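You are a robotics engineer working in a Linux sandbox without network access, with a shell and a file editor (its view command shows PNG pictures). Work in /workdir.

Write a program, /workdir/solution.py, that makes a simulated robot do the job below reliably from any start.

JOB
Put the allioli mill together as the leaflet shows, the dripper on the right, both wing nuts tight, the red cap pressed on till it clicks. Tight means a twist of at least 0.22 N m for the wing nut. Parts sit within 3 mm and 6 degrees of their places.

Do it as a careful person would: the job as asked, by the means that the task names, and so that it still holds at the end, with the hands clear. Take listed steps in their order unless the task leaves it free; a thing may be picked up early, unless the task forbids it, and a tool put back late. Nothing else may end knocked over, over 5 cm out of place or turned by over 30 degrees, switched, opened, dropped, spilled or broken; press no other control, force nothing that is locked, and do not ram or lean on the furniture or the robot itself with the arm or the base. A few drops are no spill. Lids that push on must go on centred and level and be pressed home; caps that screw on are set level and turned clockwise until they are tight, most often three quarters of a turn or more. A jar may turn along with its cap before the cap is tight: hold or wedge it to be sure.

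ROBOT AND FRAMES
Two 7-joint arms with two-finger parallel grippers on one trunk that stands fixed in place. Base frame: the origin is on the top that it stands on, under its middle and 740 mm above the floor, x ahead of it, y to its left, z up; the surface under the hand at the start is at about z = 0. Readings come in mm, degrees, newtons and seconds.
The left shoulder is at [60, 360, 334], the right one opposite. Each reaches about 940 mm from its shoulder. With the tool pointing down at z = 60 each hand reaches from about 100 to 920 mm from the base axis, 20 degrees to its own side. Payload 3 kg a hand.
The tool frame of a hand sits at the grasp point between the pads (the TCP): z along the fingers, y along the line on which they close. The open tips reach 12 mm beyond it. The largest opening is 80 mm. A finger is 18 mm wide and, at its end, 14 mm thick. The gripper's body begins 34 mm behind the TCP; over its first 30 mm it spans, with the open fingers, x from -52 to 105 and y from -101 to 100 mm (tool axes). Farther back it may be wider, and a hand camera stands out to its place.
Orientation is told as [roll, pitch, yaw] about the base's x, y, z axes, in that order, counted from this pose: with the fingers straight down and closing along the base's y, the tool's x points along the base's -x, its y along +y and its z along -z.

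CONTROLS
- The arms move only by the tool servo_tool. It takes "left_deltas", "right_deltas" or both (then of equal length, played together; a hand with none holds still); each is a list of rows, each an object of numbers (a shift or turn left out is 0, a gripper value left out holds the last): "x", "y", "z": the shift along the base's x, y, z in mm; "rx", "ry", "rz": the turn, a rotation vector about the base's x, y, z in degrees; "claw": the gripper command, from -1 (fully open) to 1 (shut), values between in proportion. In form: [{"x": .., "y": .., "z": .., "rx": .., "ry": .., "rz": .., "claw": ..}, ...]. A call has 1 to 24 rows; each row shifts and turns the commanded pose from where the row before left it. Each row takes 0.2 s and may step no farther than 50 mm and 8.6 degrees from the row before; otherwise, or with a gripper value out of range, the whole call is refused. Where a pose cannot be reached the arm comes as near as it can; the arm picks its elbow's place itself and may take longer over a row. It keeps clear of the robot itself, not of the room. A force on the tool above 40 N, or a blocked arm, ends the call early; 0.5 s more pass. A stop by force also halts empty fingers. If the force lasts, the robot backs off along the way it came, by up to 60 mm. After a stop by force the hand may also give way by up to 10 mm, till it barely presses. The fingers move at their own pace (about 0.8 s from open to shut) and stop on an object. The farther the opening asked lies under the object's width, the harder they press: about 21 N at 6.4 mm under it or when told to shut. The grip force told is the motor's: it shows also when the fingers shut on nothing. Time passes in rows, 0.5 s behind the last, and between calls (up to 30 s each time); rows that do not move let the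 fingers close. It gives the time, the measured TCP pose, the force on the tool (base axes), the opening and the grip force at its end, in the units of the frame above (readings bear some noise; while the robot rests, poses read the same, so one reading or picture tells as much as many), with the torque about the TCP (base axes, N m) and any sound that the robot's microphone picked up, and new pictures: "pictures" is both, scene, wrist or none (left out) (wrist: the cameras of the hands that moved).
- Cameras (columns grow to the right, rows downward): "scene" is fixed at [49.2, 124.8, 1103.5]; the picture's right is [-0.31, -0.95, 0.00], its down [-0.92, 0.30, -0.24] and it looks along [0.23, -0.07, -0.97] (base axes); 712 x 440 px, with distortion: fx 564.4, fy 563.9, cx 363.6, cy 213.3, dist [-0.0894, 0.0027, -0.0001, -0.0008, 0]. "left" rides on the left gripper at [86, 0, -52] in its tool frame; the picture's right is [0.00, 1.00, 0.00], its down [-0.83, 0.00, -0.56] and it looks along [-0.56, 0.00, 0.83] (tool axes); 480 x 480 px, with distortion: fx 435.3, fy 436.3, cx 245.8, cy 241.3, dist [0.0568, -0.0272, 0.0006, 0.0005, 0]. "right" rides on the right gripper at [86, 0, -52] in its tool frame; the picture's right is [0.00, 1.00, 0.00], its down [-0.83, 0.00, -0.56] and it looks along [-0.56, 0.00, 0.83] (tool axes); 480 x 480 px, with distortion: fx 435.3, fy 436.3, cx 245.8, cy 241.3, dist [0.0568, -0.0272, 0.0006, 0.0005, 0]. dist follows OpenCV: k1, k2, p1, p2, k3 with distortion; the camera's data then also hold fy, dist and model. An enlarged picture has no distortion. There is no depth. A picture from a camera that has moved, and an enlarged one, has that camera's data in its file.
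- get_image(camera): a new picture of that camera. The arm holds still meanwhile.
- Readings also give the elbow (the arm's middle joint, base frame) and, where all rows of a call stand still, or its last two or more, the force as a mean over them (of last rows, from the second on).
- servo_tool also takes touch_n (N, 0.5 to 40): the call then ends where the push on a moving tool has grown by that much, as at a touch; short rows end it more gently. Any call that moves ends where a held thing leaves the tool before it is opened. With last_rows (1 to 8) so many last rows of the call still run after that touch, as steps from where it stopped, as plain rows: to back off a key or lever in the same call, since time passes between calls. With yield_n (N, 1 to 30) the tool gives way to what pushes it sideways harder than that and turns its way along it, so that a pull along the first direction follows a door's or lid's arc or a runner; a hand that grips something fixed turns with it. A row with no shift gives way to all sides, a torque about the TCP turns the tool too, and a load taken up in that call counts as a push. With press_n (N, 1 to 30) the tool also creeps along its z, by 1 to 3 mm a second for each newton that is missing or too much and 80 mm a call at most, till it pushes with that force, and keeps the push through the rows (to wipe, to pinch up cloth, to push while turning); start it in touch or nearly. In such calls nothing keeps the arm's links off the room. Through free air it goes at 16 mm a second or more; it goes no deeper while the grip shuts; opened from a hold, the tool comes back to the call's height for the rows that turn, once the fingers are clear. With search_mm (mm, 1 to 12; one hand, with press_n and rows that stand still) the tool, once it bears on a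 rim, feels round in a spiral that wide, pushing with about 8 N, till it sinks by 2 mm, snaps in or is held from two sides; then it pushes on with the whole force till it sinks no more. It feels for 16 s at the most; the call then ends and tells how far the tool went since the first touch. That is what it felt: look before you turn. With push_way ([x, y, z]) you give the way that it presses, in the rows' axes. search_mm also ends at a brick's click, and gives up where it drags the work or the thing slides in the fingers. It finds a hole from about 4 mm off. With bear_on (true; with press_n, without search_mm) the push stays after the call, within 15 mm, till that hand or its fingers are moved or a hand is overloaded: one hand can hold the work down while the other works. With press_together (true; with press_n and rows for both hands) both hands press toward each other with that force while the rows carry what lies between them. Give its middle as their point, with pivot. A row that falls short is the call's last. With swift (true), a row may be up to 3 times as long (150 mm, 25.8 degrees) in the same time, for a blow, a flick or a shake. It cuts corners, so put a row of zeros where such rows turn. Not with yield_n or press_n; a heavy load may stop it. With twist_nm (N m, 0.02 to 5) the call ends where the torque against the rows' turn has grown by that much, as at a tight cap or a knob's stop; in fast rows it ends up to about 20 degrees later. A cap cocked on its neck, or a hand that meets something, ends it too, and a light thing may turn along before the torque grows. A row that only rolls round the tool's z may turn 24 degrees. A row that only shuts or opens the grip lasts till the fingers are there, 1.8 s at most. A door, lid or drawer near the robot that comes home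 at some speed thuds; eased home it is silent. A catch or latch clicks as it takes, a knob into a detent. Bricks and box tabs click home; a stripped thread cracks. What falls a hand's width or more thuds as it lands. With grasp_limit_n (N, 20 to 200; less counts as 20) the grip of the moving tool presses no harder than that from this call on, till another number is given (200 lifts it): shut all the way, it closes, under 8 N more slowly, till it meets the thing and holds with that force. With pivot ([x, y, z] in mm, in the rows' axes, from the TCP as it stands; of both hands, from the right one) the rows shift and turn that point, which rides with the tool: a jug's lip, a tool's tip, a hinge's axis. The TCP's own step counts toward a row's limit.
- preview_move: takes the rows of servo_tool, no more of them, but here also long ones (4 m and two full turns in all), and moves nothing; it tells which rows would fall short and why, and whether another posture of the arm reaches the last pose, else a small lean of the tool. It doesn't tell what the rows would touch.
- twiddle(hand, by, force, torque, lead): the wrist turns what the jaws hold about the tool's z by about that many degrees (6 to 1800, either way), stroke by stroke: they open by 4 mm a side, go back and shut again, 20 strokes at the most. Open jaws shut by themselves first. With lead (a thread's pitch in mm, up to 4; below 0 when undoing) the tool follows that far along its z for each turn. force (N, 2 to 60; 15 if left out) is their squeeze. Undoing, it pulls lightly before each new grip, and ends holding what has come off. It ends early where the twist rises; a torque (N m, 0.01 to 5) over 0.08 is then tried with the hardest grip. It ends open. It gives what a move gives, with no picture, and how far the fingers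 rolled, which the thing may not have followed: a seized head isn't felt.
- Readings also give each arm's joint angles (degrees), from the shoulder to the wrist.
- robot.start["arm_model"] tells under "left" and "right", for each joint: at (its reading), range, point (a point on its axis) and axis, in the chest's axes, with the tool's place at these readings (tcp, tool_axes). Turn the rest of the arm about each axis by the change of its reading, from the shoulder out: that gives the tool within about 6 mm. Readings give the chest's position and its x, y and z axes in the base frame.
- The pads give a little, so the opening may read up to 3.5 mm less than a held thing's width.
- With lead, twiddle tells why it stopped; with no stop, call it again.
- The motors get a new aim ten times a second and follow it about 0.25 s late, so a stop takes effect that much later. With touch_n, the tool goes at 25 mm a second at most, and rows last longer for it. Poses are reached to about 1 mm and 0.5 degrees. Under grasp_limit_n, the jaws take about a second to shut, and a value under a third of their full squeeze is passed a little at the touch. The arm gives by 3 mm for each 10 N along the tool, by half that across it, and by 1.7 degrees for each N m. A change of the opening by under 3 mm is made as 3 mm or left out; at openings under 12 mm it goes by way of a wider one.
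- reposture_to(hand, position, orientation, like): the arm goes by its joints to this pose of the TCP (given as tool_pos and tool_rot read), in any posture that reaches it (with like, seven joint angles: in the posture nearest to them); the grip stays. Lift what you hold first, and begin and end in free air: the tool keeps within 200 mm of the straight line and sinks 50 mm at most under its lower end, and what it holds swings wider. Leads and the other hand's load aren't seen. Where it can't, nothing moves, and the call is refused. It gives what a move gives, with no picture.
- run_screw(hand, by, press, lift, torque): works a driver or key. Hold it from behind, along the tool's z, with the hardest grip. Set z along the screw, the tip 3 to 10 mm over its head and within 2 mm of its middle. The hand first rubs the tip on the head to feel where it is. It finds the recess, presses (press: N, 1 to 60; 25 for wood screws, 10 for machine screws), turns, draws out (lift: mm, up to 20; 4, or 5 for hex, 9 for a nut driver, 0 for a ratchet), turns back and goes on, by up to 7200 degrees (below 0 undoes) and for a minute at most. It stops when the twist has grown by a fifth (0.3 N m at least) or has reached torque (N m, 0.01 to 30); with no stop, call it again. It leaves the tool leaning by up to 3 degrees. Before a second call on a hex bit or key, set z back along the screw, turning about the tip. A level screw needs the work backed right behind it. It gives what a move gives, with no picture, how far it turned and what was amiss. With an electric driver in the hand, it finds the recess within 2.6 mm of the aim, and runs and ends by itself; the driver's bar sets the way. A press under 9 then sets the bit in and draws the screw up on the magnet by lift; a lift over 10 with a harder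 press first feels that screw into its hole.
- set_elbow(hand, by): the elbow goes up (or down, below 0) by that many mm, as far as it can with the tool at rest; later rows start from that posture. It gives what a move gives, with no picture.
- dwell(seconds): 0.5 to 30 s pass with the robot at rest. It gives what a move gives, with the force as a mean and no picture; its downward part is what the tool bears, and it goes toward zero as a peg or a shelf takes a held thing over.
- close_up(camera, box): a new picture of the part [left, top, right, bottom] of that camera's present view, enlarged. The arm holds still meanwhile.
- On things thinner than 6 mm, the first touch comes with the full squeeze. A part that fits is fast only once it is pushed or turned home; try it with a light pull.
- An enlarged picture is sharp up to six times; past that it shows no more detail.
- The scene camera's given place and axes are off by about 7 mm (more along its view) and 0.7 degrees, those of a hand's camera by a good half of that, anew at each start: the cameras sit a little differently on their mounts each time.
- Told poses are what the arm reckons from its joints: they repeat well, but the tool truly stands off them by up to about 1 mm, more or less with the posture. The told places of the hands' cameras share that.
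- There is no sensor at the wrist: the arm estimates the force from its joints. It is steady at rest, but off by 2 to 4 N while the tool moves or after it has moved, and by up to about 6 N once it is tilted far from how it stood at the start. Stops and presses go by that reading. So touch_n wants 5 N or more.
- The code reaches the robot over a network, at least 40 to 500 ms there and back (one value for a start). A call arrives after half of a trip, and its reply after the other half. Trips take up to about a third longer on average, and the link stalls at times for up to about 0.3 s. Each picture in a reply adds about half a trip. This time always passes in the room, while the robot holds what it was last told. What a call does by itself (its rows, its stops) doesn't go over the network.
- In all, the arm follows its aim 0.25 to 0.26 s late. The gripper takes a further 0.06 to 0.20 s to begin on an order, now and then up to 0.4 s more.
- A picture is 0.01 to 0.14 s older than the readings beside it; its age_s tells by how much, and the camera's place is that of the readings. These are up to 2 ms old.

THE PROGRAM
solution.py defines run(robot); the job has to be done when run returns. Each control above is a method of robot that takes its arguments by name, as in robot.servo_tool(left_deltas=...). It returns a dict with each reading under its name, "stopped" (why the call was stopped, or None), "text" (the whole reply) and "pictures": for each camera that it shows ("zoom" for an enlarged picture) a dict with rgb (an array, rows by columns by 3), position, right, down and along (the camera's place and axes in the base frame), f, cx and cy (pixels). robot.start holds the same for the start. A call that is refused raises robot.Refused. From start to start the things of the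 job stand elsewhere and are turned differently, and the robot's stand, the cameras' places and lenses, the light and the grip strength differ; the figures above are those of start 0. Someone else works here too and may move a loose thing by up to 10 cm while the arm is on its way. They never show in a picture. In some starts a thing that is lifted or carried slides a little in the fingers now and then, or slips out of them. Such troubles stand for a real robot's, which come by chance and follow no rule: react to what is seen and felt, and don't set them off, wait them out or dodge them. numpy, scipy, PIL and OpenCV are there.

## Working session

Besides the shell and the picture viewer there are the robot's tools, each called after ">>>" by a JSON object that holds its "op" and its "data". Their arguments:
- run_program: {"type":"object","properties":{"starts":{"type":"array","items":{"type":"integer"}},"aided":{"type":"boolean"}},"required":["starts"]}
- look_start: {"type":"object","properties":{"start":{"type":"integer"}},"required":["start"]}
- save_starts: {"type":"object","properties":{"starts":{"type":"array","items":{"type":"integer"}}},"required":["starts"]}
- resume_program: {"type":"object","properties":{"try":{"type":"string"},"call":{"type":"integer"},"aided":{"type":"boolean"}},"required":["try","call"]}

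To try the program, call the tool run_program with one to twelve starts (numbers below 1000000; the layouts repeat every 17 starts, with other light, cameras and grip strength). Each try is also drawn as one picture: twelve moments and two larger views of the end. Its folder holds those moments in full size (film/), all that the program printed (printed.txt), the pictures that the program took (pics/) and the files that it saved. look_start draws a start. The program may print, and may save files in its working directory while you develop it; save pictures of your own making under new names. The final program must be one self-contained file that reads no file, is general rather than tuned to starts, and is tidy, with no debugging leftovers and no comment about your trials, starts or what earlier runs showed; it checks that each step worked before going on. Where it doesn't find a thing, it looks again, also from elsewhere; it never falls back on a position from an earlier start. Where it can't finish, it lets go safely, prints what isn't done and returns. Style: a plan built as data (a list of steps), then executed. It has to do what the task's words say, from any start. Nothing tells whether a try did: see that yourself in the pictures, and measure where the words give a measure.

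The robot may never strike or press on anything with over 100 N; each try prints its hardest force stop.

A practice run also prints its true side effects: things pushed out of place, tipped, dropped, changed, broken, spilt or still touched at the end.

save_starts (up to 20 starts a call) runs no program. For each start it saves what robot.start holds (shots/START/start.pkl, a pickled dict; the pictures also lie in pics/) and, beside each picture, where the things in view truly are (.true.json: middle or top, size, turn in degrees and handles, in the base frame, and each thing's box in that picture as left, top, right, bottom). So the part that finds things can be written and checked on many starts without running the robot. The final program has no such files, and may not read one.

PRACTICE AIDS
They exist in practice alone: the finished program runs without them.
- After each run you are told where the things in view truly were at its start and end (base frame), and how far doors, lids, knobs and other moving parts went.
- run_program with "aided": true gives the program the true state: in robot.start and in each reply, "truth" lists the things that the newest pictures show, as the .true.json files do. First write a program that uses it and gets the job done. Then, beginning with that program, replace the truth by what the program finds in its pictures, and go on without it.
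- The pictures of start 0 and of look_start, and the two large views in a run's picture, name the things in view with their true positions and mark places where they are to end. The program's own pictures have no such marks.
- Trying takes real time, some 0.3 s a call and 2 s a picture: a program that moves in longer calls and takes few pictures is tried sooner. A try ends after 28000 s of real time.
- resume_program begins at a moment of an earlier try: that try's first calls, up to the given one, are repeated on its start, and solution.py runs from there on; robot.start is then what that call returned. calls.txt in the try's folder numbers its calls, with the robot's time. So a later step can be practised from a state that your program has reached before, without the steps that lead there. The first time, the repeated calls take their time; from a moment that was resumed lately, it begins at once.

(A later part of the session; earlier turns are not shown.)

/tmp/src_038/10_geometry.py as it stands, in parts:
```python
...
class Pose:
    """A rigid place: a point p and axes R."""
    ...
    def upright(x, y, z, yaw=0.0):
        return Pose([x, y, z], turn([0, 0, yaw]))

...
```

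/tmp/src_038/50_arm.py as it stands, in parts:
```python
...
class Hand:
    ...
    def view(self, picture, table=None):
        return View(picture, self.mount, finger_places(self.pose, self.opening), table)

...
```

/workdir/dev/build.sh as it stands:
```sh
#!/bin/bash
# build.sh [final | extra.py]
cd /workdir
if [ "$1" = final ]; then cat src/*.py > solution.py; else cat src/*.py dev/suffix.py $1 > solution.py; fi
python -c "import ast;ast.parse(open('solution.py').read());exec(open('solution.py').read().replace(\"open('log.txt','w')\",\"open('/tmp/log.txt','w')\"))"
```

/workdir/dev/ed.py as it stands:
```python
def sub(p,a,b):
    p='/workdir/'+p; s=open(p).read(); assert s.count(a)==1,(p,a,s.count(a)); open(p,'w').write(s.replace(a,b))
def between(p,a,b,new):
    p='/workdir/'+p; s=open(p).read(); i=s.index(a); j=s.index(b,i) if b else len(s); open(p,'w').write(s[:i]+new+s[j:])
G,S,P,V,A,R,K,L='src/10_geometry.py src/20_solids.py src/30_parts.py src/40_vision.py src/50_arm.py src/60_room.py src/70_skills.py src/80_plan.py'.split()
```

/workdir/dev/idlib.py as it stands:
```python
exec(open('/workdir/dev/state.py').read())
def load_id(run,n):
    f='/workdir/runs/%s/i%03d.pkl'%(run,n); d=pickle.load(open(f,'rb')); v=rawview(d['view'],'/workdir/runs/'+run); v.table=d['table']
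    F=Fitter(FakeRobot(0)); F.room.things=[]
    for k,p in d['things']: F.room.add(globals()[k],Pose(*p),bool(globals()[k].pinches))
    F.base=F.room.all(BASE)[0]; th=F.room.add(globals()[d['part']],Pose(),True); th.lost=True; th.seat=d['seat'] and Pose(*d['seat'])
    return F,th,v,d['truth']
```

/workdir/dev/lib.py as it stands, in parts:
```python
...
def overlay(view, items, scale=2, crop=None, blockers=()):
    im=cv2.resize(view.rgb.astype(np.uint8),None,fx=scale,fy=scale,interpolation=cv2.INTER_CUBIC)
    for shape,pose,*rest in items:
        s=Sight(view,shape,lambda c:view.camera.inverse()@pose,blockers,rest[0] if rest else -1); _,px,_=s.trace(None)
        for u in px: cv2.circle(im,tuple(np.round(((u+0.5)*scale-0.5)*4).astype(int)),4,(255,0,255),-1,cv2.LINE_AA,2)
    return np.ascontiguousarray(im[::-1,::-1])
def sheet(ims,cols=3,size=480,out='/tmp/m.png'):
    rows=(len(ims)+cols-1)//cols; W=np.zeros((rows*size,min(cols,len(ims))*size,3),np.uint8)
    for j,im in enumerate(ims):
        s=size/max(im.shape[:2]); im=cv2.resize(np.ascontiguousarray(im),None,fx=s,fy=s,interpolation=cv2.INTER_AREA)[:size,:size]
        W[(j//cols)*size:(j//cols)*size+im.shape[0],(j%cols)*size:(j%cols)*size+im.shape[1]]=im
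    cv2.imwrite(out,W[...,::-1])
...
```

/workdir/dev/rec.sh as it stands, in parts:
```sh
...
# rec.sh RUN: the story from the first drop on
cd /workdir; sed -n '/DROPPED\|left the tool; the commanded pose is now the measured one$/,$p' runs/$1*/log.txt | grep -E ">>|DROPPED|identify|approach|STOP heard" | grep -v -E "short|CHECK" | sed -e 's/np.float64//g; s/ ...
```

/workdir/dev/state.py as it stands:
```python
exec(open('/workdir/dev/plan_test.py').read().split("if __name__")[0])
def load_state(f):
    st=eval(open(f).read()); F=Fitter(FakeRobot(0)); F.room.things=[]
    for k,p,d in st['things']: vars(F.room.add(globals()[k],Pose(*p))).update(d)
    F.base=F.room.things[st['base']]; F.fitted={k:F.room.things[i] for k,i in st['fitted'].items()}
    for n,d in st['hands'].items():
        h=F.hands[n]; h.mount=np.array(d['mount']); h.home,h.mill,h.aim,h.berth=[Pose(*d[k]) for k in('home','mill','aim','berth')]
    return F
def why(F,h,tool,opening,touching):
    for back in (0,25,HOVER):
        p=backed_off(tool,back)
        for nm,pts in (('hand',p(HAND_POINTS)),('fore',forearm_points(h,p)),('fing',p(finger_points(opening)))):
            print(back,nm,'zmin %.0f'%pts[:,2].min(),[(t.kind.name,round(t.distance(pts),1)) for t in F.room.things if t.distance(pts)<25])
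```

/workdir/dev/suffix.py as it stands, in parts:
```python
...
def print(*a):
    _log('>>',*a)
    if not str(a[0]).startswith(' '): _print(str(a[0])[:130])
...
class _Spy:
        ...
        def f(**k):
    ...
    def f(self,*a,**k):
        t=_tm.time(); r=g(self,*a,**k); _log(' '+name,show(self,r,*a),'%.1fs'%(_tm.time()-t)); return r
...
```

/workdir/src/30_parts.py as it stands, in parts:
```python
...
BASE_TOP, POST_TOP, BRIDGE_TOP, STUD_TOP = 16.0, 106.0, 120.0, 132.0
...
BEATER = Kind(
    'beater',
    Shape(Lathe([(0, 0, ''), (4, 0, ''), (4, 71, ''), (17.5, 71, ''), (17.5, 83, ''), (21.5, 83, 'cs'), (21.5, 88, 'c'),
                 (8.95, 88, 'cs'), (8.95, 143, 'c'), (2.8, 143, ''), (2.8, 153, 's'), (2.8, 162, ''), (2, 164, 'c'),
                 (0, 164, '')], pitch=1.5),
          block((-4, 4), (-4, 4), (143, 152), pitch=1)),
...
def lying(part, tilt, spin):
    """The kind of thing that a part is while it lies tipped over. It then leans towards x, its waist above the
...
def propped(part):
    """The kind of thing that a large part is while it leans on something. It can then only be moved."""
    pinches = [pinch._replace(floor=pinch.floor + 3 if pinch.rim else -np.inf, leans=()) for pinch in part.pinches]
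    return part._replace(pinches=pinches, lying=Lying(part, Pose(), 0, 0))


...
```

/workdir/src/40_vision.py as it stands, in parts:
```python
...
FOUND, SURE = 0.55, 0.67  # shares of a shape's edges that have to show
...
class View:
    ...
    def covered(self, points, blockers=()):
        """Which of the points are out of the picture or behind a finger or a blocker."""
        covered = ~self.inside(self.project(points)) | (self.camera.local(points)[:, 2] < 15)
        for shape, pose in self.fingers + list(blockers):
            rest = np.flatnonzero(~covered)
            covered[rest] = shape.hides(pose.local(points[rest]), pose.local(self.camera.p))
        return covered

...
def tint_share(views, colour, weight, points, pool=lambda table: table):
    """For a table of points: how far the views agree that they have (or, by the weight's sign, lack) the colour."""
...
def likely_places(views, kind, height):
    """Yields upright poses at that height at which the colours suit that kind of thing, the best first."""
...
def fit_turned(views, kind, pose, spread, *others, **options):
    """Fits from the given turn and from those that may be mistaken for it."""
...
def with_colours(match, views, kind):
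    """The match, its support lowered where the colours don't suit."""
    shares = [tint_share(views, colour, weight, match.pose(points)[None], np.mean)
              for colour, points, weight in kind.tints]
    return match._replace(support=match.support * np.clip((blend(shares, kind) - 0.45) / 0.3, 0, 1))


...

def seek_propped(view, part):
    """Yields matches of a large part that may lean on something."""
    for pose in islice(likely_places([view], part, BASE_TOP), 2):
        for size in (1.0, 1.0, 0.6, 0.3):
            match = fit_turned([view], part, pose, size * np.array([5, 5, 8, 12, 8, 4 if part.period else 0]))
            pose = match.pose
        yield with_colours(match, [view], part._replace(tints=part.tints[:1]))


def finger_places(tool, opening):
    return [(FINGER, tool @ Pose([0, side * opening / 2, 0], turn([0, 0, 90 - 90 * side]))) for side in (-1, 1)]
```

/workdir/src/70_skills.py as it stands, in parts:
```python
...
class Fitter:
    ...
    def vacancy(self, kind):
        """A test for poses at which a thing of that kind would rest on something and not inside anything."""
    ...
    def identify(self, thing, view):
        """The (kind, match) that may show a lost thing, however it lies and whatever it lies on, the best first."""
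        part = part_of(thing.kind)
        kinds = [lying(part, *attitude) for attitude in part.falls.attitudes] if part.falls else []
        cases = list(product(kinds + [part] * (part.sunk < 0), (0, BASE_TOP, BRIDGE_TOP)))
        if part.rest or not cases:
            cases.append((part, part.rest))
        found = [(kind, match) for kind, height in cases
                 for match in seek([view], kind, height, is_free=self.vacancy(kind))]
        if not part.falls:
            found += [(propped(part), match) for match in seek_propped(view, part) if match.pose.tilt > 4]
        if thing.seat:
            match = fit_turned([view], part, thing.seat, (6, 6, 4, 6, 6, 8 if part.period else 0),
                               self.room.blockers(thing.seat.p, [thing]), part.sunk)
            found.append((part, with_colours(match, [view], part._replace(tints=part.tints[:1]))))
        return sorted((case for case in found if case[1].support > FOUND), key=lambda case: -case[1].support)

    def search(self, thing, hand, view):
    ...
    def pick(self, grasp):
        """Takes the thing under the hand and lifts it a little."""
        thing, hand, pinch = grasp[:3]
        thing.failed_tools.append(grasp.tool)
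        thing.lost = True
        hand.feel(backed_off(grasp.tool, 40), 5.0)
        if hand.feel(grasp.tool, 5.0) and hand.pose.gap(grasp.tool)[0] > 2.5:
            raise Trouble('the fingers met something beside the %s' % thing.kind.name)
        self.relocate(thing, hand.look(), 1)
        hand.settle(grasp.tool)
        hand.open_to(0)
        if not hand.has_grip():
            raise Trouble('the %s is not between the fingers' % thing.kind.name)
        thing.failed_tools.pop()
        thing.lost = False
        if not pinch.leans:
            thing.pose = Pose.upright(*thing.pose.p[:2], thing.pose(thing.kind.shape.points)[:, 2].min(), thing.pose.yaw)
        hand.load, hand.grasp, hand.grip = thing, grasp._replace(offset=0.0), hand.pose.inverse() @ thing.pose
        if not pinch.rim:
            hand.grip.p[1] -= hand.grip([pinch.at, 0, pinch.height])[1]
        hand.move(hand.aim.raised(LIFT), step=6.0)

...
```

View /tmp/m.png

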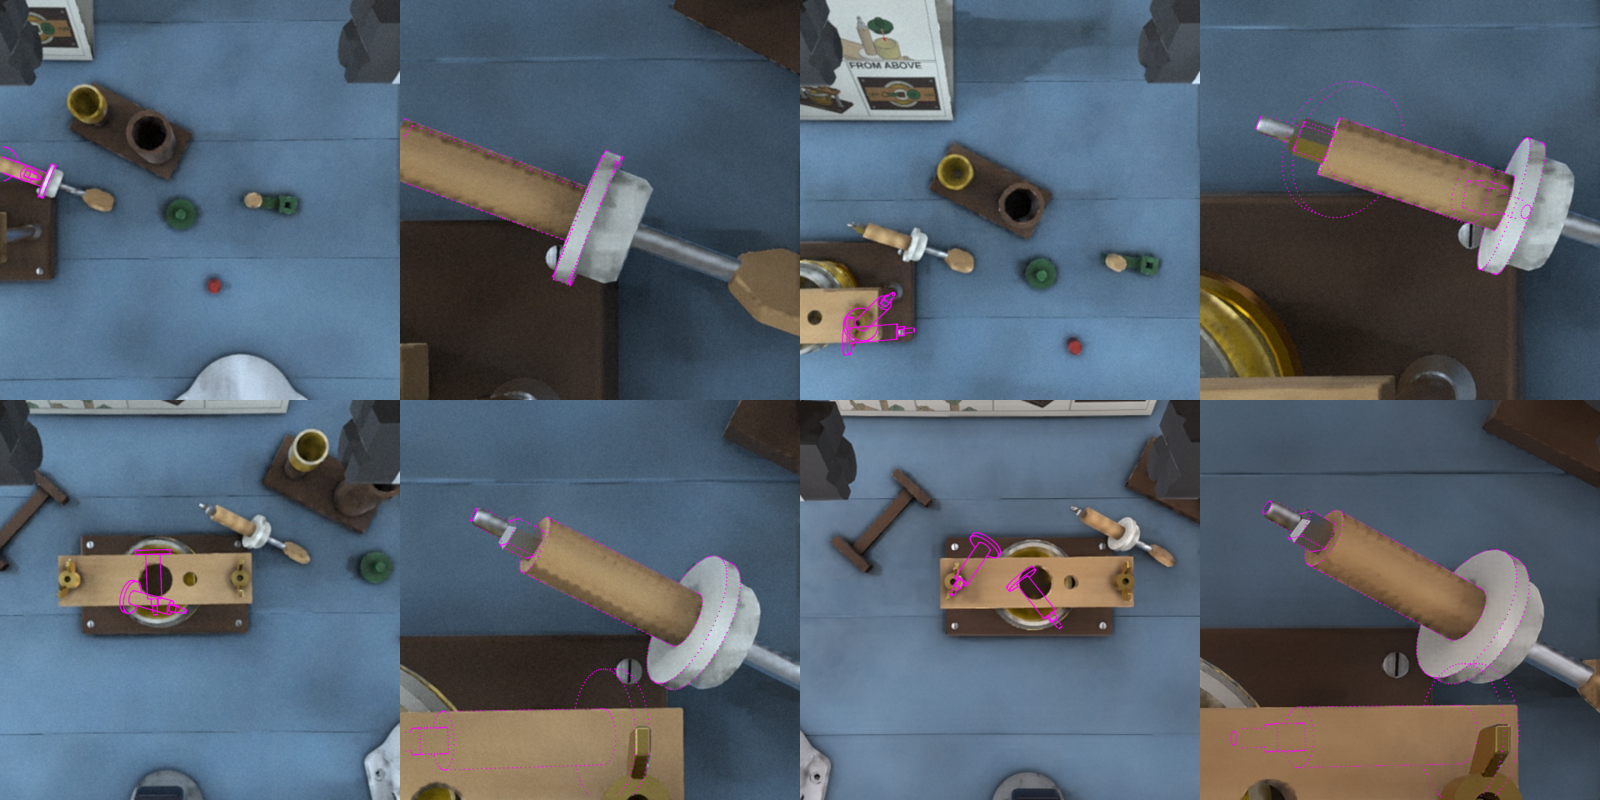

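```bash
cd /workdir && cat > /tmp/t.py <<'E'
exec(open('/workdir/dev/idlib.py').read())
ims=[]
for n in (133,134,141,142,158,159,172,173):
    F,th,v,tr=load_id('040_start205',n); k=lying(BEATER,80,0); t=time.time(); out=[]
    for pose in islice(filter(F.vacancy(k),likely_places([v], k, 0)), 3):
        for size in (1.0, 1.0, 0.6, 0.3):
            match = fit_turned([v], k, pose, size * np.array([5, 5, 8, 12, 8, 4]))
            pose = match.pose
        shares=[round(float(tint_share([v], colour, weight, match.pose(points)[None], np.mean)),2) for colour, points, weight in k.tints]
        out.append((np.round(pose(k.lying.pose([0,0,82]))).tolist(),round(match.support,2),shares,round(float(with_colours(match,[v],k).support),2)))
    print(n,out)
E
python /tmp/t.py
```

```text
133 [([362.0, -119.0, 43.0], 0.98, [0.53, 0.98, 0.97], 0.98), ([388.0, -47.0, 35.0], 0.67, [0.96, 0.96, 0.79], 0.67), ([364.0, -110.0, 20.0], 0.99, [0.54, 0.98, 0.98], 0.99)]
134 [([363.0, -119.0, 43.0], 0.93, [0.51, 0.95, 0.97], 0.93), ([388.0, -51.0, 48.0], 0.33, [0.83, 0.96, 0.97], 0.33), ([369.0, -93.0, -7.0], 0.57, [0.62, 0.98, 0.97], 0.57)]
141 [([360.0, -110.0, 19.0], 0.71, [0.55, 0.98, 0.98], 0.71), ([378.0, -49.0, 12.0], 0.42, [0.62, 0.75, 0.86], 0.42), ([363.0, -117.0, 39.0], 0.9, [0.5, 0.98, 0.98], 0.9)]
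142 [([363.0, -109.0, 28.0], 0.37, [0.6, 0.98, 0.98], 0.37), ([383.0, -50.0, 31.0], 0.23, [0.53, 0.68, 0.95], 0.2), ([363.0, -116.0, 38.0], 0.82, [0.51, 0.98, 0.98], 0.82)]
158 [([363.0, -117.0, 36.0], 0.9, [0.51, 0.98, 0.98], 0.9), ([363.0, -117.0, 37.0], 0.89, [0.51, 0.98, 0.98], 0.89), ([396.0, -62.0, 13.0], 0.46, [0.53, 0.71, 0.97], 0.45)]
159 [([363.0, -116.0, 37.0], 0.76, [0.51, 0.98, 0.98], 0.76), ([358.0, -67.0, 22.0], 0.34, [0.16, 0.56, 0.85], 0.05), ([353.0, -121.0, 37.0], 0.25, [0.1, 0.6, 0.86], 0.01)]
172 [([364.0, -118.0, 37.0], 0.88, [0.47, 0.96, 0.98], 0.88), ([278.0, -112.0, 24.0], 0.51, [0.66, 0.89, 0.65], 0.51), ([352.0, -118.0, 48.0], 0.53, [0.5, 0.94, 0.88], 0.53)]
173 [([364.0, -118.0, 38.0], 0.86, [0.47, 0.96, 0.98], 0.86), ([313.0, -113.0, 28.0], 0.51, [0.66, 0.92, 0.65], 0.51), ([389.0, -85.0, 20.0], 0.33, [0.51, 0.79, 0.93], 0.33)]
```

```bash
cd /workdir && python - <<'E'
exec(open('/workdir/dev/ed.py').read())
between(V,'def seek_propped','def finger_places','''def seek_propped(view, kind, height, is_free=lambda pose: True):
    """Yields matches of a thing that may lean on something, at about that height."""
    for pose in islice(filter(is_free, likely_places([view], kind, height)), 3):
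        for size in (1.0, 1.0, 0.6, 0.3):
            match = fit_turned([view], kind, pose, size * np.array([5, 5, 8, 12, 8, 4 if kind.period else 0]))
            pose = match.pose
        yield with_colours(match, [view], kind if kind.lying else kind._replace(tints=kind.tints[:1]))


''')
sub(K,'''        if not part.falls:
            found += [(propped(part), match) for match in seek_propped(view, part) if match.pose.tilt > 4]
''','''        if not kinds:
            found += [(propped(part), match) for match in seek_propped(view, part, BASE_TOP) if match.pose.tilt > 4]
        elif not any(match.support > SURE for _, match in found):
            found += [(kinds[0], match) for match in seek_propped(view, kinds[0], 0, self.vacancy(kinds[0]))]
''')
E
sed -n '/beater: test drop/,$p' runs/040_start205/log.txt | grep -E ">>|identify|approach" | sed 's/np.float64//g' | cut -c1-130 | awk '/approach|>>/{print prev2; print prev; print} {prev2=prev; prev=$0}' | head -40; cat dev/id_test.py 2>/dev/null | head -40; ls dev
```

```text
[332   461] >> beater: test drop
[411   797]   identify i183 beater (None, [500.6, 270.3, 15.0], 119, 0, 0.61) 6s true [([363.0, -118.0, 38.0], -18.0, -179.0, 71)]
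[412   797]   identify i184 beater [] 4s true [([363.0, -118.0, 38.0], -18.0, -179.0, 71)]
[412   797] >> beater: the beater was not found
[424   842]   identify i196 beater ((80, 0), [374.6, -71.5, -0.1], 71, 2, 0.58) 13s true [([363.0, -118.0, 38.0], -18.0, -179.0, 7
[425   842]   identify i197 beater ((103, 0), [324.3, -86.5, 119.8], -94, 4, 0.7) 9s true [([363.0, -118.0, 38.0], -18.0, -179.0, 
[425   842] >> beater: the beater is out of reach
[425   842]   identify i197 beater ((103, 0), [324.3, -86.5, 119.8], -94, 4, 0.7) 9s true [([363.0, -118.0, 38.0], -18.0, -179.0, 
[425   842] >> beater: the beater is out of reach
[429   867] >> beater: the beater is out of reach
[425   842] >> beater: the beater is out of reach
[429   867] >> beater: the beater is out of reach
[431   869] >> beater: the beater is out of reach
[429   867] >> beater: the beater is out of reach
[431   869] >> beater: the beater is out of reach
[433   870] >> beater: the beater is out of reach
[431   869] >> beater: the beater is out of reach
[433   870] >> beater: the beater is out of reach
[435   871] >> beater: the beater is out of reach
[433   870] >> beater: the beater is out of reach
[435   871] >> beater: the beater is out of reach
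[437   872] >> beater: the beater is out of reach
[435   871] >> beater: the beater is out of reach
[437   872] >> beater: the beater is out of reach
[439   874] >> beater: the beater is out of reach
[437   872] >> beater: the beater is out of reach
[439   874] >> beater: the beater is out of reach
[441   875] >> beater: the beater is out of reach
[439   874] >> beater: the beater is out of reach
[441   875] >> beater: the beater is out of reach
[441   875] >> gave up at the step "beater"
[441   875] >> beater: the beater is out of reach
[441   875] >> gave up at the step "beater"
[443   878] >> Not done: beater, dripper
armfit.py
brief.sh
build.sh
cover.py
drops.py
drops2.py
ed.py
explore_lib.py
fit_base.py
fit_parts.py
idlib.py
kin.py
lib.py
mont.py
nuts.py
plan_test.py
plot.py
rec.sh
refine.py
resume.sh
show.sh
state.py
stats.py
suffix.py
surv.py
test_seek.py
vis.py
```

```bash
cd /workdir && python - <<'E'
exec(open('/workdir/dev/ed.py').read())
sub(K,'''        if not kinds:
            found += [(propped(part), match) for match in seek_propped(view, part, BASE_TOP) if match.pose.tilt > 4]
        elif not any(match.support > SURE for _, match in found):
            found += [(kinds[0], match) for match in seek_propped(view, kinds[0], 0, self.vacancy(kinds[0]))]
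''','''        if kinds:
            found += [(kinds[0], match._replace(support=0.9 * match.support))
                      for match in seek_propped(view, kinds[0], 0, self.vacancy(kinds[0])) if match.pose.tilt > 4]
        else:
            found += [(propped(part), match) for match in seek_propped(view, part, BASE_TOP) if match.pose.tilt > 4]
''')
E
cat > /tmp/t.py <<'E'
exec(open('/workdir/dev/idlib.py').read())
import os
from multiprocessing import Pool
cv2.setNumThreads(1)
def one(f):
    run=f.split('/')[-2]; n=int(f.split('/')[-1][1:4])
    try: F,th,v,tr=load_id(run,n)
    except Exception as e: return None
    if not th.kind.falls or not tr or v.focal[0]<500: return None
    r=F.identify(th,v)
    if not r: return run[1:3]+run[-3:],n,th.kind.name,None
    k,m=r[0]; c=m.pose(k.shape.points); c=(c.min(0)+c.max(0))/2
    if th.kind is BEATER: c=(m.pose@k.lying.pose if k.lying else m.pose)([0,0,82])
    err=min(np.linalg.norm(c-np.array(t[0])) for t in tr)
    free=[ (round(float(x[1].support),2)) for x in r[:3]]
    return run[1:3]+run[-3:],n,th.kind.name,k.lying and k.lying[2:],round(m.pose.tilt),round(float(m.pose.p[2])),'err',round(err),free
fs=sorted(glob.glob('/workdir/runs/03[5-9]*/i*.pkl')+glob.glob('/workdir/runs/040*/i*.pkl'))
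print(len(fs),os.cpu_count())
with Pool() as p: res=[r for r in p.map(one,fs,1) if r]
pickle.dump(res,open('/tmp/idres.pkl','wb'))
good=[r for r in res if r[3] is None and len(r)==4]
print(len(res),'none',len(good))
for r in res:
    if len(r)>4 and r[8][0]>SURE and (r[7]>5 or r[4]>4): print(*r)
E
timeout 570 python /tmp/t.py
```

```text
1087 2
```

```bash
cd /workdir && sed -i 's/^print(len(fs),os.cpu_count())/import random; random.seed(1); fs=[f for f in fs if (lambda d: d["view"][1]["f"]>500 and d["truth"] and d["part"] in ("NUT","LID","CAP","CRANK","DRIPPER","BEATER"))(pickle.load(open(f,"rb")))]; print(len(fs)); fs=sorted(random.sample(fs,min(110,len(fs))))/' /tmp/t.py && (OMP_NUM_THREADS=1 OPENBLAS_NUM_THREADS=1 timeout 560 python /tmp/t.py)
```

```text
230
106 none 18
36129 164 wing nut (90, 108) 5 0 err 5 [0.85, 0.74, 0.68]
36131 173 wing nut (180, 90) 8 0 err 4 [0.89, 0.69]
37134 238 crank (153, 0) 11 16 err 81 [0.79, 0.74]
39210 127 beater (80, 0) 7 -3 err 2 [0.76, 0.62]
39210 133 beater (80, 0) 7 0 err 4 [0.84, 0.74]
40205 150 beater (80, 0) 10 24 err 1 [0.72]
40205 191 beater (80, 0) 9 30 err 6 [0.79]
```

```bash
cd /workdir && cat > /tmp/t2.py <<'E'
exec(open('/workdir/dev/idlib.py').read())
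F,th,v,tr=load_id('037_start134',238); r=F.identify(th,v); print(tr,[(k.lying and k.lying[2:],np.round(m.pose.p),round(m.pose.tilt),m.support,m.seen) for k,m in r])
sheet([overlay(v,[(k.shape,m.pose)]) for k,m in r[:2]],2,500)
E
python /tmp/t2.py
```

```text
[([463.0, 138.0, 11.0], -2.0, 14.0, 90)] [((153, 0), array([540., 138.,  16.]), 11, np.float32(0.7860249), 48), ((90, 90), array([444., 122.,  -0.]), 2, np.float32(0.73640543), 395)]
```

View /tmp/m.png

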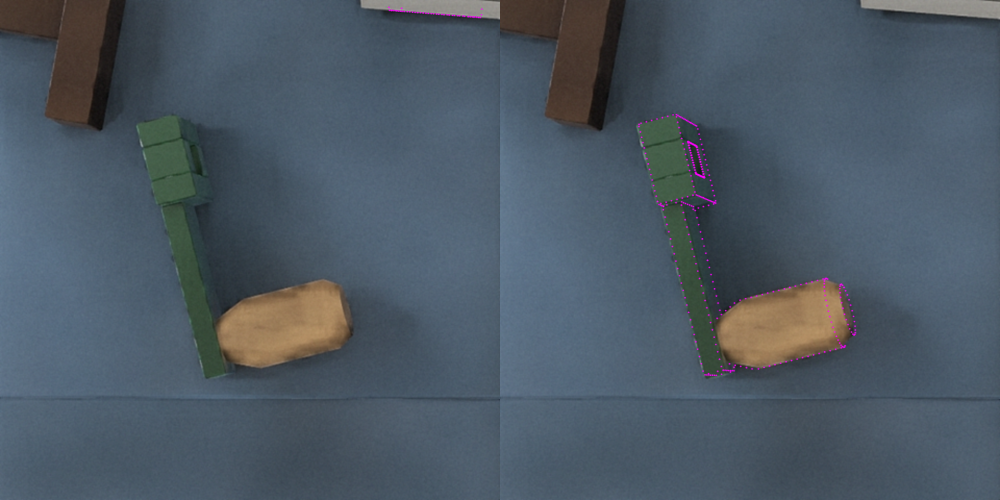

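```bash
cd /workdir && python - <<'E'
exec(open('/workdir/dev/ed.py').read())
sub(K,'''        return sorted((case for case in found if case[1].support > FOUND), key=lambda case: -case[1].support)
''','''        found = [(kind, match) for kind, match in found
                 if match.support > FOUND and view.covered(match.pose(kind.shape.points)).mean() < 0.7]
        return sorted(found, key=lambda case: -case[1].support)
''')
sub(K,'''            thing.pose = Pose.upright(*thing.pose.p[:2], thing.pose(thing.kind.shape.points)[:, 2].min(), thing.pose.yaw)
''','''            lowest = thing.pose(thing.kind.shape.points)[:, 2].min()
            thing.pose = Pose.upright(*thing.pose.p[:2], lowest, thing.pose.yaw)
''')
E
python /tmp/t2.py; dev/build.sh; awk 'length>120{print FILENAME": "FNR}' src/*.py
```

```text
[([463.0, 138.0, 11.0], -2.0, 14.0, 90)] [((90, 90), array([444., 122.,  -0.]), 2, np.float32(0.73640543), 395)]
src/70_skills.py: 483
```

>>> {"op": "run_program", "data": {"starts": [221,222,223,224,225,226,227,228,229,230,231,232]}}

```text
start 221: the program ran to its end; ended at 744 s after 439 calls; force stops 0; side effects: none; picture: runs/041_start221/film.png
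truly, at the start (base frame, mm): small yellow mortar middle [292.0, 303.0, 31.0], turned -114.0 degrees; splash ring middle [233.0, 464.0, 13.0], turned -101.0 degrees; mill bridge middle [431.0, 369.0, 21.0], turned -94.0 degrees; amber oil dripper middle [392.0, -64.0, 47.0], turned -89.0 degrees; dripper lid middle [287.0, -132.0, 12.0], turned -102.0 degrees; beater middle [393.0, -149.0, 97.0], turned -89.0 degrees; green crank middle [190.0, -218.0, 20.0], turned -143.0 degrees; wing nut middle [262.0, -73.0, 11.0], turned -87.0 degrees; wing nut middle [201.0, -9.0, 11.0], turned -55.0 degrees; red hub cap middle [277.0, -184.0, 9.0], turned -87.0 degrees; allioli mill leaflet middle [588.0, 101.0, 133.0], turned -92.0 degrees; beater holder middle [393.0, -109.0, 49.0], turned -89.0 degrees; bridge rest middle [431.0, 369.0, 7.0], turned -94.0 degrees
truly, at the end (base frame, mm): small yellow mortar middle [300.0, 100.0, 49.0], turned -101.0 degrees; splash ring middle [301.0, 100.0, 86.0], turned 167.0 degrees; mill bridge middle [300.0, 99.0, 113.0], turned -90.0 degrees; amber oil dripper middle [301.0, 64.0, 129.0], turned -89.0 degrees; dripper lid middle [301.0, 64.0, 164.0], turned -42.0 degrees; beater middle [301.0, 99.0, 119.0], turned -92.0 degrees; green crank middle [301.0, 124.0, 200.0], turned -92.0 degrees; wing nut middle [300.0, 185.0, 131.0], turned 103.0 degrees; wing nut middle [300.0, 15.0, 131.0], turned -133.0 degrees; red hub cap middle [301.0, 99.0, 200.0], turned -59.0 degrees
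crank: the right hand was stopped: stopped in row 3 (right hand): the held thing left the tool; the commanded pose is now the meas
The mill is put together.

start 222: the program ran to its end; ended at 912 s after 513 calls; force stops 0; side effects: none; picture: runs/041_start222/film.png
truly, at the start (base frame, mm): small yellow mortar middle [189.0, 196.0, 31.0], turned -85.0 degrees; splash ring middle [424.0, 368.0, 13.0], turned -77.0 degrees; mill bridge middle [375.0, 191.0, 21.0], turned -56.0 degrees; amber oil dripper middle [452.0, -174.0, 47.0], turned -118.0 degrees; dripper lid middle [320.0, -280.0, 12.0], turned -88.0 degrees; beater middle [413.0, -249.0, 97.0], turned -118.0 degrees; green crank middle [335.0, -400.0, 20.0], turned -98.0 degrees; wing nut middle [236.0, -196.0, 11.0], turned -94.0 degrees; wing nut middle [185.0, -104.0, 11.0], turned -44.0 degrees; red hub cap middle [225.0, -324.0, 9.0], turned -76.0 degrees; allioli mill leaflet middle [625.0, 46.0, 133.0], turned -90.0 degrees; bridge rest middle [375.0, 191.0, 7.0], turned -56.0 degrees; beater holder middle [431.0, -214.0, 49.0], turned -118.0 degrees
truly, at the end (base frame, mm): small yellow mortar middle [300.0, 0.0, 49.0], turned -86.0 degrees; splash ring middle [300.0, -1.0, 86.0], turned -123.0 degrees; mill bridge middle [300.0, 1.0, 113.0], turned -90.0 degrees; amber oil dripper middle [301.0, -35.0, 129.0], turned -102.0 degrees; dripper lid middle [301.0, -34.0, 164.0], turned 1.0 degrees; beater middle [300.0, 1.0, 119.0], turned -91.0 degrees; green crank middle [301.0, 25.0, 200.0], turned -91.0 degrees; wing nut middle [300.0, 85.0, 131.0], turned -64.0 degrees; wing nut middle [300.0, -85.0, 131.0], turned 138.0 degrees; red hub cap middle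 [300.0, 1.0, 200.0], turned -61.0 degrees
The mill is put together.

start 223: the program ran to its end; ended at 939 s after 523 calls; force stops 0; side effects: none; picture: runs/041_start223/film.png
truly, at the start (base frame, mm): small yellow mortar middle [203.0, 205.0, 31.0], turned -86.0 degrees; splash ring middle [277.0, 366.0, 13.0], turned -86.0 degrees; mill bridge middle [423.0, 317.0, 21.0], turned -93.0 degrees; amber oil dripper middle [417.0, -235.0, 47.0], turned -87.0 degrees; dripper lid middle [306.0, -265.0, 12.0], turned -96.0 degrees; beater middle [422.0, -320.0, 97.0], turned -87.0 degrees; green crank middle [242.0, -388.0, 20.0], turned -106.0 degrees; wing nut middle [252.0, -227.0, 11.0], turned -80.0 degrees; wing nut middle [202.0, -157.0, 11.0], turned -77.0 degrees; red hub cap middle [188.0, -327.0, 9.0], turned -84.0 degrees; allioli mill leaflet middle [590.0, 20.0, 133.0], turned -88.0 degrees; beater holder middle [419.0, -280.0, 49.0], turned -87.0 degrees; bridge rest middle [423.0, 317.0, 7.0], turned -93.0 degrees
truly, at the end (base frame, mm): small yellow mortar middle [299.0, 0.0, 49.0], turned -86.0 degrees; splash ring middle [300.0, -1.0, 86.0], turned -146.0 degrees; mill bridge middle [300.0, -1.0, 113.0], turned -90.0 degrees; amber oil dripper middle [300.0, -36.0, 129.0], turned -56.0 degrees; dripper lid middle [301.0, -36.0, 164.0], turned -21.0 degrees; beater middle [300.0, -1.0, 119.0], turned -91.0 degrees; green crank middle [299.0, 23.0, 200.0], turned -91.0 degrees; wing nut middle [300.0, 85.0, 131.0], turned 104.0 degrees; wing nut middle [300.0, -85.0, 131.0], turned -41.0 degrees; red hub cap middle [300.0, -1.0, 200.0], turned -115.0 degrees
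crank: the right hand was stopped: stopped in row 13 (right hand): the held thing left the tool; the commanded pose is now the mea
crank: the fingers met something beside the crank
The mill is put together.

start 224: the program ran to its end; ended at 795 s after 463 calls; force stops 0; side effects: none; picture: runs/041_start224/film.png
truly, at the start (base frame, mm): small yellow mortar middle [227.0, 226.0, 31.0], turned -80.0 degrees; splash ring middle [223.0, 378.0, 13.0], turned -79.0 degrees; mill bridge middle [438.0, 266.0, 21.0], turned -87.0 degrees; amber oil dripper middle [474.0, -254.0, 47.0], turned -101.0 degrees; dripper lid middle [308.0, -289.0, 12.0], turned -97.0 degrees; beater middle [459.0, -338.0, 97.0], turned -101.0 degrees; green crank middle [359.0, -401.0, 20.0], turned -93.0 degrees; wing nut middle [210.0, -148.0, 11.0], turned -139.0 degrees; wing nut middle [451.0, -100.0, 11.0], turned -48.0 degrees; red hub cap middle [292.0, -187.0, 9.0], turned -71.0 degrees; allioli mill leaflet middle [602.0, 84.0, 133.0], turned -89.0 degrees; beater holder middle [466.0, -298.0, 49.0], turned -101.0 degrees; bridge rest middle [438.0, 266.0, 7.0], turned -87.0 degrees
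truly, at the end (base frame, mm): small yellow mortar middle [300.0, 0.0, 49.0], turned -95.0 degrees; splash ring middle [300.0, -1.0, 86.0], turned -171.0 degrees; mill bridge middle [300.0, 0.0, 113.0], turned -90.0 degrees; amber oil dripper middle [301.0, -35.0, 129.0], turned -71.0 degrees; dripper lid middle [301.0, -35.0, 164.0], turned -67.0 degrees; beater middle [300.0, 1.0, 119.0], turned -89.0 degrees; green crank middle [300.0, 25.0, 200.0], turned -91.0 degrees; wing nut middle [300.0, -85.0, 131.0], turned -61.0 degrees; wing nut middle [300.0, 85.0, 131.0], turned -127.0 degrees; red hub cap middle [300.0, 1.0, 200.0], turned -57.0 degrees
The mill is put together.

start 225: the program ran to its end; ended at 847 s after 418 calls; force stops 0; side effects: none; picture: runs/041_start225/film.png
truly, at the start (base frame, mm): small yellow mortar middle [269.0, 182.0, 31.0], turned -86.0 degrees; splash ring middle [331.0, 390.0, 13.0], turned -57.0 degrees; mill bridge middle [468.0, 299.0, 21.0], turned -87.0 degrees; amber oil dripper middle [430.0, -215.0, 47.0], turned -88.0 degrees; dripper lid middle [326.0, -267.0, 12.0], turned -105.0 degrees; beater middle [433.0, -300.0, 97.0], turned -88.0 degrees; green crank middle [328.0, -372.0, 20.0], turned -143.0 degrees; wing nut middle [146.0, -89.0, 11.0], turned -108.0 degrees; wing nut middle [242.0, -211.0, 11.0], turned -37.0 degrees; red hub cap middle [176.0, -325.0, 9.0], turned -98.0 degrees; beater holder middle [431.0, -260.0, 49.0], turned -88.0 degrees; allioli mill leaflet middle [610.0, -56.0, 133.0], turned -92.0 degrees; bridge rest middle [468.0, 299.0, 7.0], turned -87.0 degrees
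truly, at the end (base frame, mm): small yellow mortar middle [300.0, 0.0, 49.0], turned -85.0 degrees; splash ring middle [300.0, 0.0, 86.0], turned -120.0 degrees; mill bridge middle [300.0, 1.0, 113.0], turned -90.0 degrees; amber oil dripper middle [198.0, -89.0, 15.0], turned -162.0 degrees; dripper lid middle [326.0, -267.0, 12.0], turned -105.0 degrees; beater middle [301.0, 1.0, 119.0], turned -90.0 degrees; green crank middle [328.0, -372.0, 20.0], turned -143.0 degrees; wing nut middle [300.0, -85.0, 131.0], turned 139.0 degrees; wing nut middle [300.0, 85.0, 131.0], turned -39.0 degrees; red hub cap middle [176.0, -325.0, 9.0], turned -98.0 degrees
left wing nut: the right hand was stopped: stopped in row 9 (right hand): the held thing left the tool; the commanded pose is now 
dripper: the right hand was stopped: stopped in row 6 (right hand): the held thing left the tool; the commanded pose is now the me
dripper: the dripper is out of reach
dripper: the dripper is out of reach
dripper: the dripper is out of reach
dripper: the dripper is out of reach
dripper: the dripper is out of reach
dripper: the dripper is out of reach
dripper: the dripper is out of reach
dripper: the dripper is out of reach
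dripper: the dripper is out of reach
gave up at the step "dripper"
Not done: dripper, dripper lid, crank, red cap, crank to the left

start 226: the program ran to its end; ended at 791 s after 446 calls; force stops 0; side effects: none; picture: runs/041_start226/film.png
truly, at the start (base frame, mm): small yellow mortar middle [222.0, 189.0, 31.0], turned -60.0 degrees; splash ring middle [251.0, 387.0, 13.0], turned -127.0 degrees; mill bridge middle [457.0, 294.0, 21.0], turned -98.0 degrees; amber oil dripper middle [454.0, -99.0, 47.0], turned -85.0 degrees; dripper lid middle [301.0, -288.0, 12.0], turned -81.0 degrees; beater middle [462.0, -183.0, 97.0], turned -85.0 degrees; green crank middle [370.0, -369.0, 20.0], turned -107.0 degrees; wing nut middle [191.0, -103.0, 11.0], turned -137.0 degrees; wing nut middle [363.0, -208.0, 11.0], turned -50.0 degrees; red hub cap middle [292.0, -233.0, 9.0], turned -64.0 degrees; allioli mill leaflet middle [619.0, 2.0, 133.0], turned -91.0 degrees; beater holder middle [458.0, -144.0, 49.0], turned -85.0 degrees; bridge rest middle [457.0, 294.0, 7.0], turned -98.0 degrees
truly, at the end (base frame, mm): small yellow mortar middle [300.0, 0.0, 49.0], turned -60.0 degrees; splash ring middle [300.0, 0.0, 86.0], turned 171.0 degrees; mill bridge middle [300.0, 0.0, 113.0], turned -90.0 degrees; amber oil dripper middle [300.0, -35.0, 129.0], turned -84.0 degrees; dripper lid middle [301.0, -35.0, 164.0], turned -6.0 degrees; beater middle [301.0, 1.0, 119.0], turned -89.0 degrees; green crank middle [300.0, 25.0, 200.0], turned -89.0 degrees; wing nut middle [300.0, -85.0, 131.0], turned 171.0 degrees; wing nut middle [300.0, 85.0, 131.0], turned -74.0 degrees; red hub cap middle [301.0, 1.0, 200.0], turned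 -94.0 degrees
The mill is put together.

start 227: the program ran to its end; ended at 886 s after 525 calls; force stops 0; side effects: none; picture: runs/041_start227/film.png
truly, at the start (base frame, mm): small yellow mortar middle [298.0, 211.0, 31.0], turned -81.0 degrees; splash ring middle [326.0, 369.0, 13.0], turned -85.0 degrees; mill bridge middle [464.0, 301.0, 21.0], turned -81.0 degrees; amber oil dripper middle [421.0, -166.0, 47.0], turned -98.0 degrees; dripper lid middle [328.0, -272.0, 12.0], turned -105.0 degrees; beater middle [409.0, -250.0, 97.0], turned -98.0 degrees; green crank middle [323.0, -365.0, 20.0], turned -96.0 degrees; wing nut middle [188.0, -139.0, 11.0], turned -131.0 degrees; wing nut middle [298.0, -178.0, 11.0], turned -91.0 degrees; red hub cap middle [138.0, -268.0, 9.0], turned -93.0 degrees; allioli mill leaflet middle [593.0, -43.0, 133.0], turned -86.0 degrees; beater holder middle [415.0, -211.0, 49.0], turned -98.0 degrees; bridge rest middle [464.0, 301.0, 7.0], turned -81.0 degrees
truly, at the end (base frame, mm): small yellow mortar middle [300.0, 0.0, 49.0], turned -98.0 degrees; splash ring middle [300.0, 0.0, 86.0], turned -145.0 degrees; mill bridge middle [301.0, 0.0, 113.0], turned -90.0 degrees; amber oil dripper middle [301.0, -36.0, 129.0], turned -99.0 degrees; dripper lid middle [301.0, -35.0, 164.0], turned 13.0 degrees; beater middle [301.0, 0.0, 119.0], turned -89.0 degrees; green crank middle [301.0, 25.0, 200.0], turned -89.0 degrees; wing nut middle [300.0, 85.0, 131.0], turned -85.0 degrees; wing nut middle [300.0, -85.0, 131.0], turned -67.0 degrees; red hub cap middle [301.0, 1.0, 200.0], turned -78.0 degrees
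The mill is put together.

start 228: the program ran to its end; ended at 589 s after 302 calls; force stops 0; side effects: none; picture: runs/041_start228/film.png
truly, at the start (base frame, mm): small yellow mortar middle [241.0, 199.0, 31.0], turned -106.0 degrees; splash ring middle [312.0, 388.0, 13.0], turned -112.0 degrees; mill bridge middle [434.0, 250.0, 21.0], turned -89.0 degrees; amber oil dripper middle [453.0, -183.0, 47.0], turned -101.0 degrees; dripper lid middle [328.0, -157.0, 12.0], turned -73.0 degrees; beater middle [438.0, -266.0, 97.0], turned -101.0 degrees; green crank middle [392.0, -395.0, 20.0], turned -93.0 degrees; wing nut middle [145.0, -67.0, 11.0], turned -100.0 degrees; wing nut middle [357.0, -220.0, 11.0], turned -81.0 degrees; red hub cap middle [362.0, -271.0, 9.0], turned -127.0 degrees; allioli mill leaflet middle [613.0, -35.0, 133.0], turned -90.0 degrees; beater holder middle [445.0, -227.0, 49.0], turned -101.0 degrees; bridge rest middle [434.0, 250.0, 7.0], turned -89.0 degrees
truly, at the end (base frame, mm): small yellow mortar middle [300.0, 0.0, 49.0], turned -121.0 degrees; splash ring middle [301.0, 1.0, 86.0], turned -83.0 degrees; mill bridge middle [300.0, 1.0, 113.0], turned -90.0 degrees; amber oil dripper middle [359.0, -135.0, 31.0], turned -75.0 degrees; dripper lid middle [323.0, -159.0, 12.0], turned -69.0 degrees; beater middle [301.0, 0.0, 119.0], turned -90.0 degrees; green crank middle [392.0, -395.0, 20.0], turned -93.0 degrees; wing nut middle [300.0, -85.0, 131.0], turned 103.0 degrees; wing nut middle [300.0, 85.0, 131.0], turned -134.0 degrees; red hub cap middle [362.0, -271.0, 9.0], turned -127.0 degrees
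dripper: the right hand was stopped: stopped in row 5 (right hand): the held thing left the tool; the commanded pose is now the me
dripper: the dripper is out of reach
dripper: the dripper is out of reach
dripper: the dripper is out of reach
dripper: the dripper is out of reach
dripper: the dripper is out of reach
dripper: the dripper is out of reach
dripper: the dripper is out of reach
dripper: the dripper is out of reach
dripper: the dripper is out of reach
gave up at the step "dripper"
Not done: dripper, dripper lid, crank, red cap, crank to the left

start 229: the program ran to its end; ended at 812 s after 446 calls; force stops 0; side effects: none; picture: runs/041_start229/film.png
truly, at the start (base frame, mm): small yellow mortar middle [320.0, 205.0, 31.0], turned -103.0 degrees; splash ring middle [245.0, 347.0, 13.0], turned -91.0 degrees; mill bridge middle [435.0, 234.0, 21.0], turned -91.0 degrees; amber oil dripper middle [417.0, -240.0, 47.0], turned -95.0 degrees; dripper lid middle [331.0, -176.0, 12.0], turned -108.0 degrees; beater middle [410.0, -325.0, 97.0], turned -95.0 degrees; green crank middle [280.0, -377.0, 20.0], turned -99.0 degrees; wing nut middle [255.0, -190.0, 11.0], turned -77.0 degrees; wing nut middle [421.0, -157.0, 11.0], turned -54.0 degrees; red hub cap middle [284.0, -267.0, 9.0], turned -109.0 degrees; allioli mill leaflet middle [612.0, 41.0, 133.0], turned -94.0 degrees; bridge rest middle [435.0, 234.0, 7.0], turned -91.0 degrees; beater holder middle [413.0, -285.0, 49.0], turned -95.0 degrees
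truly, at the end (base frame, mm): small yellow mortar middle [300.0, 0.0, 49.0], turned -120.0 degrees; splash ring middle [301.0, 1.0, 86.0], turned -136.0 degrees; mill bridge middle [300.0, 0.0, 113.0], turned -90.0 degrees; amber oil dripper middle [300.0, -35.0, 129.0], turned -65.0 degrees; dripper lid middle [300.0, -35.0, 164.0], turned -94.0 degrees; beater middle [299.0, 0.0, 119.0], turned -90.0 degrees; green crank middle [300.0, 25.0, 200.0], turned -90.0 degrees; wing nut middle [300.0, -85.0, 131.0], turned -58.0 degrees; wing nut middle [300.0, 85.0, 131.0], turned 136.0 degrees; red hub cap middle [299.0, 0.0, 200.0], turned -100.0 degrees
bridge: the bridge is not seen in the hand
The mill is put together.

start 230: the program ran to its end; ended at 940 s after 535 calls; force stops 0; side effects: none; picture: runs/041_start230/film.png
truly, at the start (base frame, mm): small yellow mortar middle [312.0, 212.0, 31.0], turned -85.0 degrees; splash ring middle [354.0, 362.0, 13.0], turned -112.0 degrees; mill bridge middle [515.0, 275.0, 21.0], turned -57.0 degrees; amber oil dripper middle [402.0, -227.0, 47.0], turned -88.0 degrees; dripper lid middle [314.0, -263.0, 12.0], turned -92.0 degrees; beater middle [405.0, -311.0, 97.0], turned -88.0 degrees; green crank middle [315.0, -346.0, 20.0], turned -138.0 degrees; wing nut middle [189.0, -125.0, 11.0], turned -78.0 degrees; wing nut middle [237.0, -180.0, 11.0], turned -76.0 degrees; red hub cap middle [242.0, -340.0, 9.0], turned -80.0 degrees; allioli mill leaflet middle [585.0, -91.0, 133.0], turned -82.0 degrees; beater holder middle [404.0, -271.0, 49.0], turned -88.0 degrees; bridge rest middle [515.0, 275.0, 7.0], turned -57.0 degrees
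truly, at the end (base frame, mm): small yellow mortar middle [300.0, 0.0, 49.0], turned -100.0 degrees; splash ring middle [300.0, -1.0, 86.0], turned -126.0 degrees; mill bridge middle [301.0, 0.0, 113.0], turned -90.0 degrees; amber oil dripper middle [301.0, -35.0, 129.0], turned -51.0 degrees; dripper lid middle [302.0, -35.0, 164.0], turned -94.0 degrees; beater middle [301.0, 1.0, 119.0], turned -91.0 degrees; green crank middle [301.0, 25.0, 200.0], turned -91.0 degrees; wing nut middle [300.0, -85.0, 131.0], turned 99.0 degrees; wing nut middle [300.0, 85.0, 131.0], turned 40.0 degrees; red hub cap middle [301.0, 1.0, 200.0], turned -170.0 degrees
left wing nut: the left hand was stopped: stopped in row 12 (left hand): the held thing left the tool; the commanded pose is now t
The mill is put together.

start 231: the program ran to its end; ended at 1052 s after 482 calls; force stops 0; side effects: none; picture: runs/041_start231/film.png
truly, at the start (base frame, mm): small yellow mortar middle [241.0, 202.0, 31.0], turned -93.0 degrees; splash ring middle [381.0, 306.0, 13.0], turned -86.0 degrees; mill bridge middle [502.0, 280.0, 21.0], turned -81.0 degrees; amber oil dripper middle [411.0, -278.0, 47.0], turned -95.0 degrees; dripper lid middle [211.0, -174.0, 12.0], turned -89.0 degrees; beater middle [403.0, -363.0, 97.0], turned -95.0 degrees; green crank middle [195.0, -255.0, 20.0], turned -125.0 degrees; wing nut middle [139.0, -119.0, 11.0], turned -116.0 degrees; wing nut middle [287.0, -205.0, 11.0], turned -95.0 degrees; red hub cap middle [339.0, -193.0, 9.0], turned -127.0 degrees; allioli mill leaflet middle [590.0, -54.0, 133.0], turned -88.0 degrees; bridge rest middle [502.0, 280.0, 7.0], turned -81.0 degrees; beater holder middle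 [407.0, -323.0, 49.0], turned -95.0 degrees
truly, at the end (base frame, mm): small yellow mortar middle [300.0, 0.0, 49.0], turned -107.0 degrees; splash ring middle [300.0, -1.0, 86.0], turned -130.0 degrees; mill bridge middle [300.0, -1.0, 113.0], turned -90.0 degrees; amber oil dripper middle [301.0, -36.0, 129.0], turned -66.0 degrees; dripper lid middle [302.0, -36.0, 164.0], turned -104.0 degrees; beater middle [301.0, -1.0, 119.0], turned -90.0 degrees; green crank middle [301.0, 23.0, 200.0], turned -90.0 degrees; wing nut middle [300.0, -85.0, 131.0], turned 143.0 degrees; wing nut middle [300.0, 85.0, 131.0], turned 146.0 degrees; red hub cap middle [301.0, -1.0, 200.0], turned -112.0 degrees
The mill is put together.

start 232: the program ran to its end; ended at 912 s after 506 calls; force stops 0; side effects: none; picture: runs/041_start232/film.png
truly, at the start (base frame, mm): small yellow mortar middle [298.0, 315.0, 31.0], turned -102.0 degrees; splash ring middle [211.0, 457.0, 13.0], turned -76.0 degrees; mill bridge middle [423.0, 352.0, 21.0], turned -84.0 degrees; amber oil dripper middle [411.0, -117.0, 47.0], turned -61.0 degrees; dripper lid middle [324.0, -187.0, 12.0], turned -104.0 degrees; beater middle [453.0, -192.0, 97.0], turned -61.0 degrees; green crank middle [185.0, -200.0, 20.0], turned -98.0 degrees; wing nut middle [140.0, 35.0, 11.0], turned -122.0 degrees; wing nut middle [254.0, -82.0, 11.0], turned -70.0 degrees; red hub cap middle [265.0, -167.0, 9.0], turned -121.0 degrees; allioli mill leaflet middle [599.0, 171.0, 133.0], turned -84.0 degrees; bridge rest middle [423.0, 352.0, 7.0], turned -84.0 degrees; beater holder middle [433.0, -157.0, 49.0], turned -61.0 degrees
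truly, at the end (base frame, mm): small yellow mortar middle [300.0, 100.0, 49.0], turned -75.0 degrees; splash ring middle [300.0, 100.0, 86.0], turned -164.0 degrees; mill bridge middle [301.0, 100.0, 113.0], turned -90.0 degrees; amber oil dripper middle [301.0, 65.0, 129.0], turned -61.0 degrees; dripper lid middle [301.0, 65.0, 164.0], turned -60.0 degrees; beater middle [300.0, 100.0, 119.0], turned -91.0 degrees; green crank middle [300.0, 124.0, 200.0], turned -90.0 degrees; wing nut middle [300.0, 15.0, 131.0], turned 149.0 degrees; wing nut middle [300.0, 185.0, 131.0], turned 161.0 degrees; red hub cap middle [300.0, 100.0, 200.0], turned -92.0 degrees
crank: the right hand was stopped: stopped in row 8 (right hand): the held thing left the tool; the commanded pose is now the meas
The mill is put together.
```

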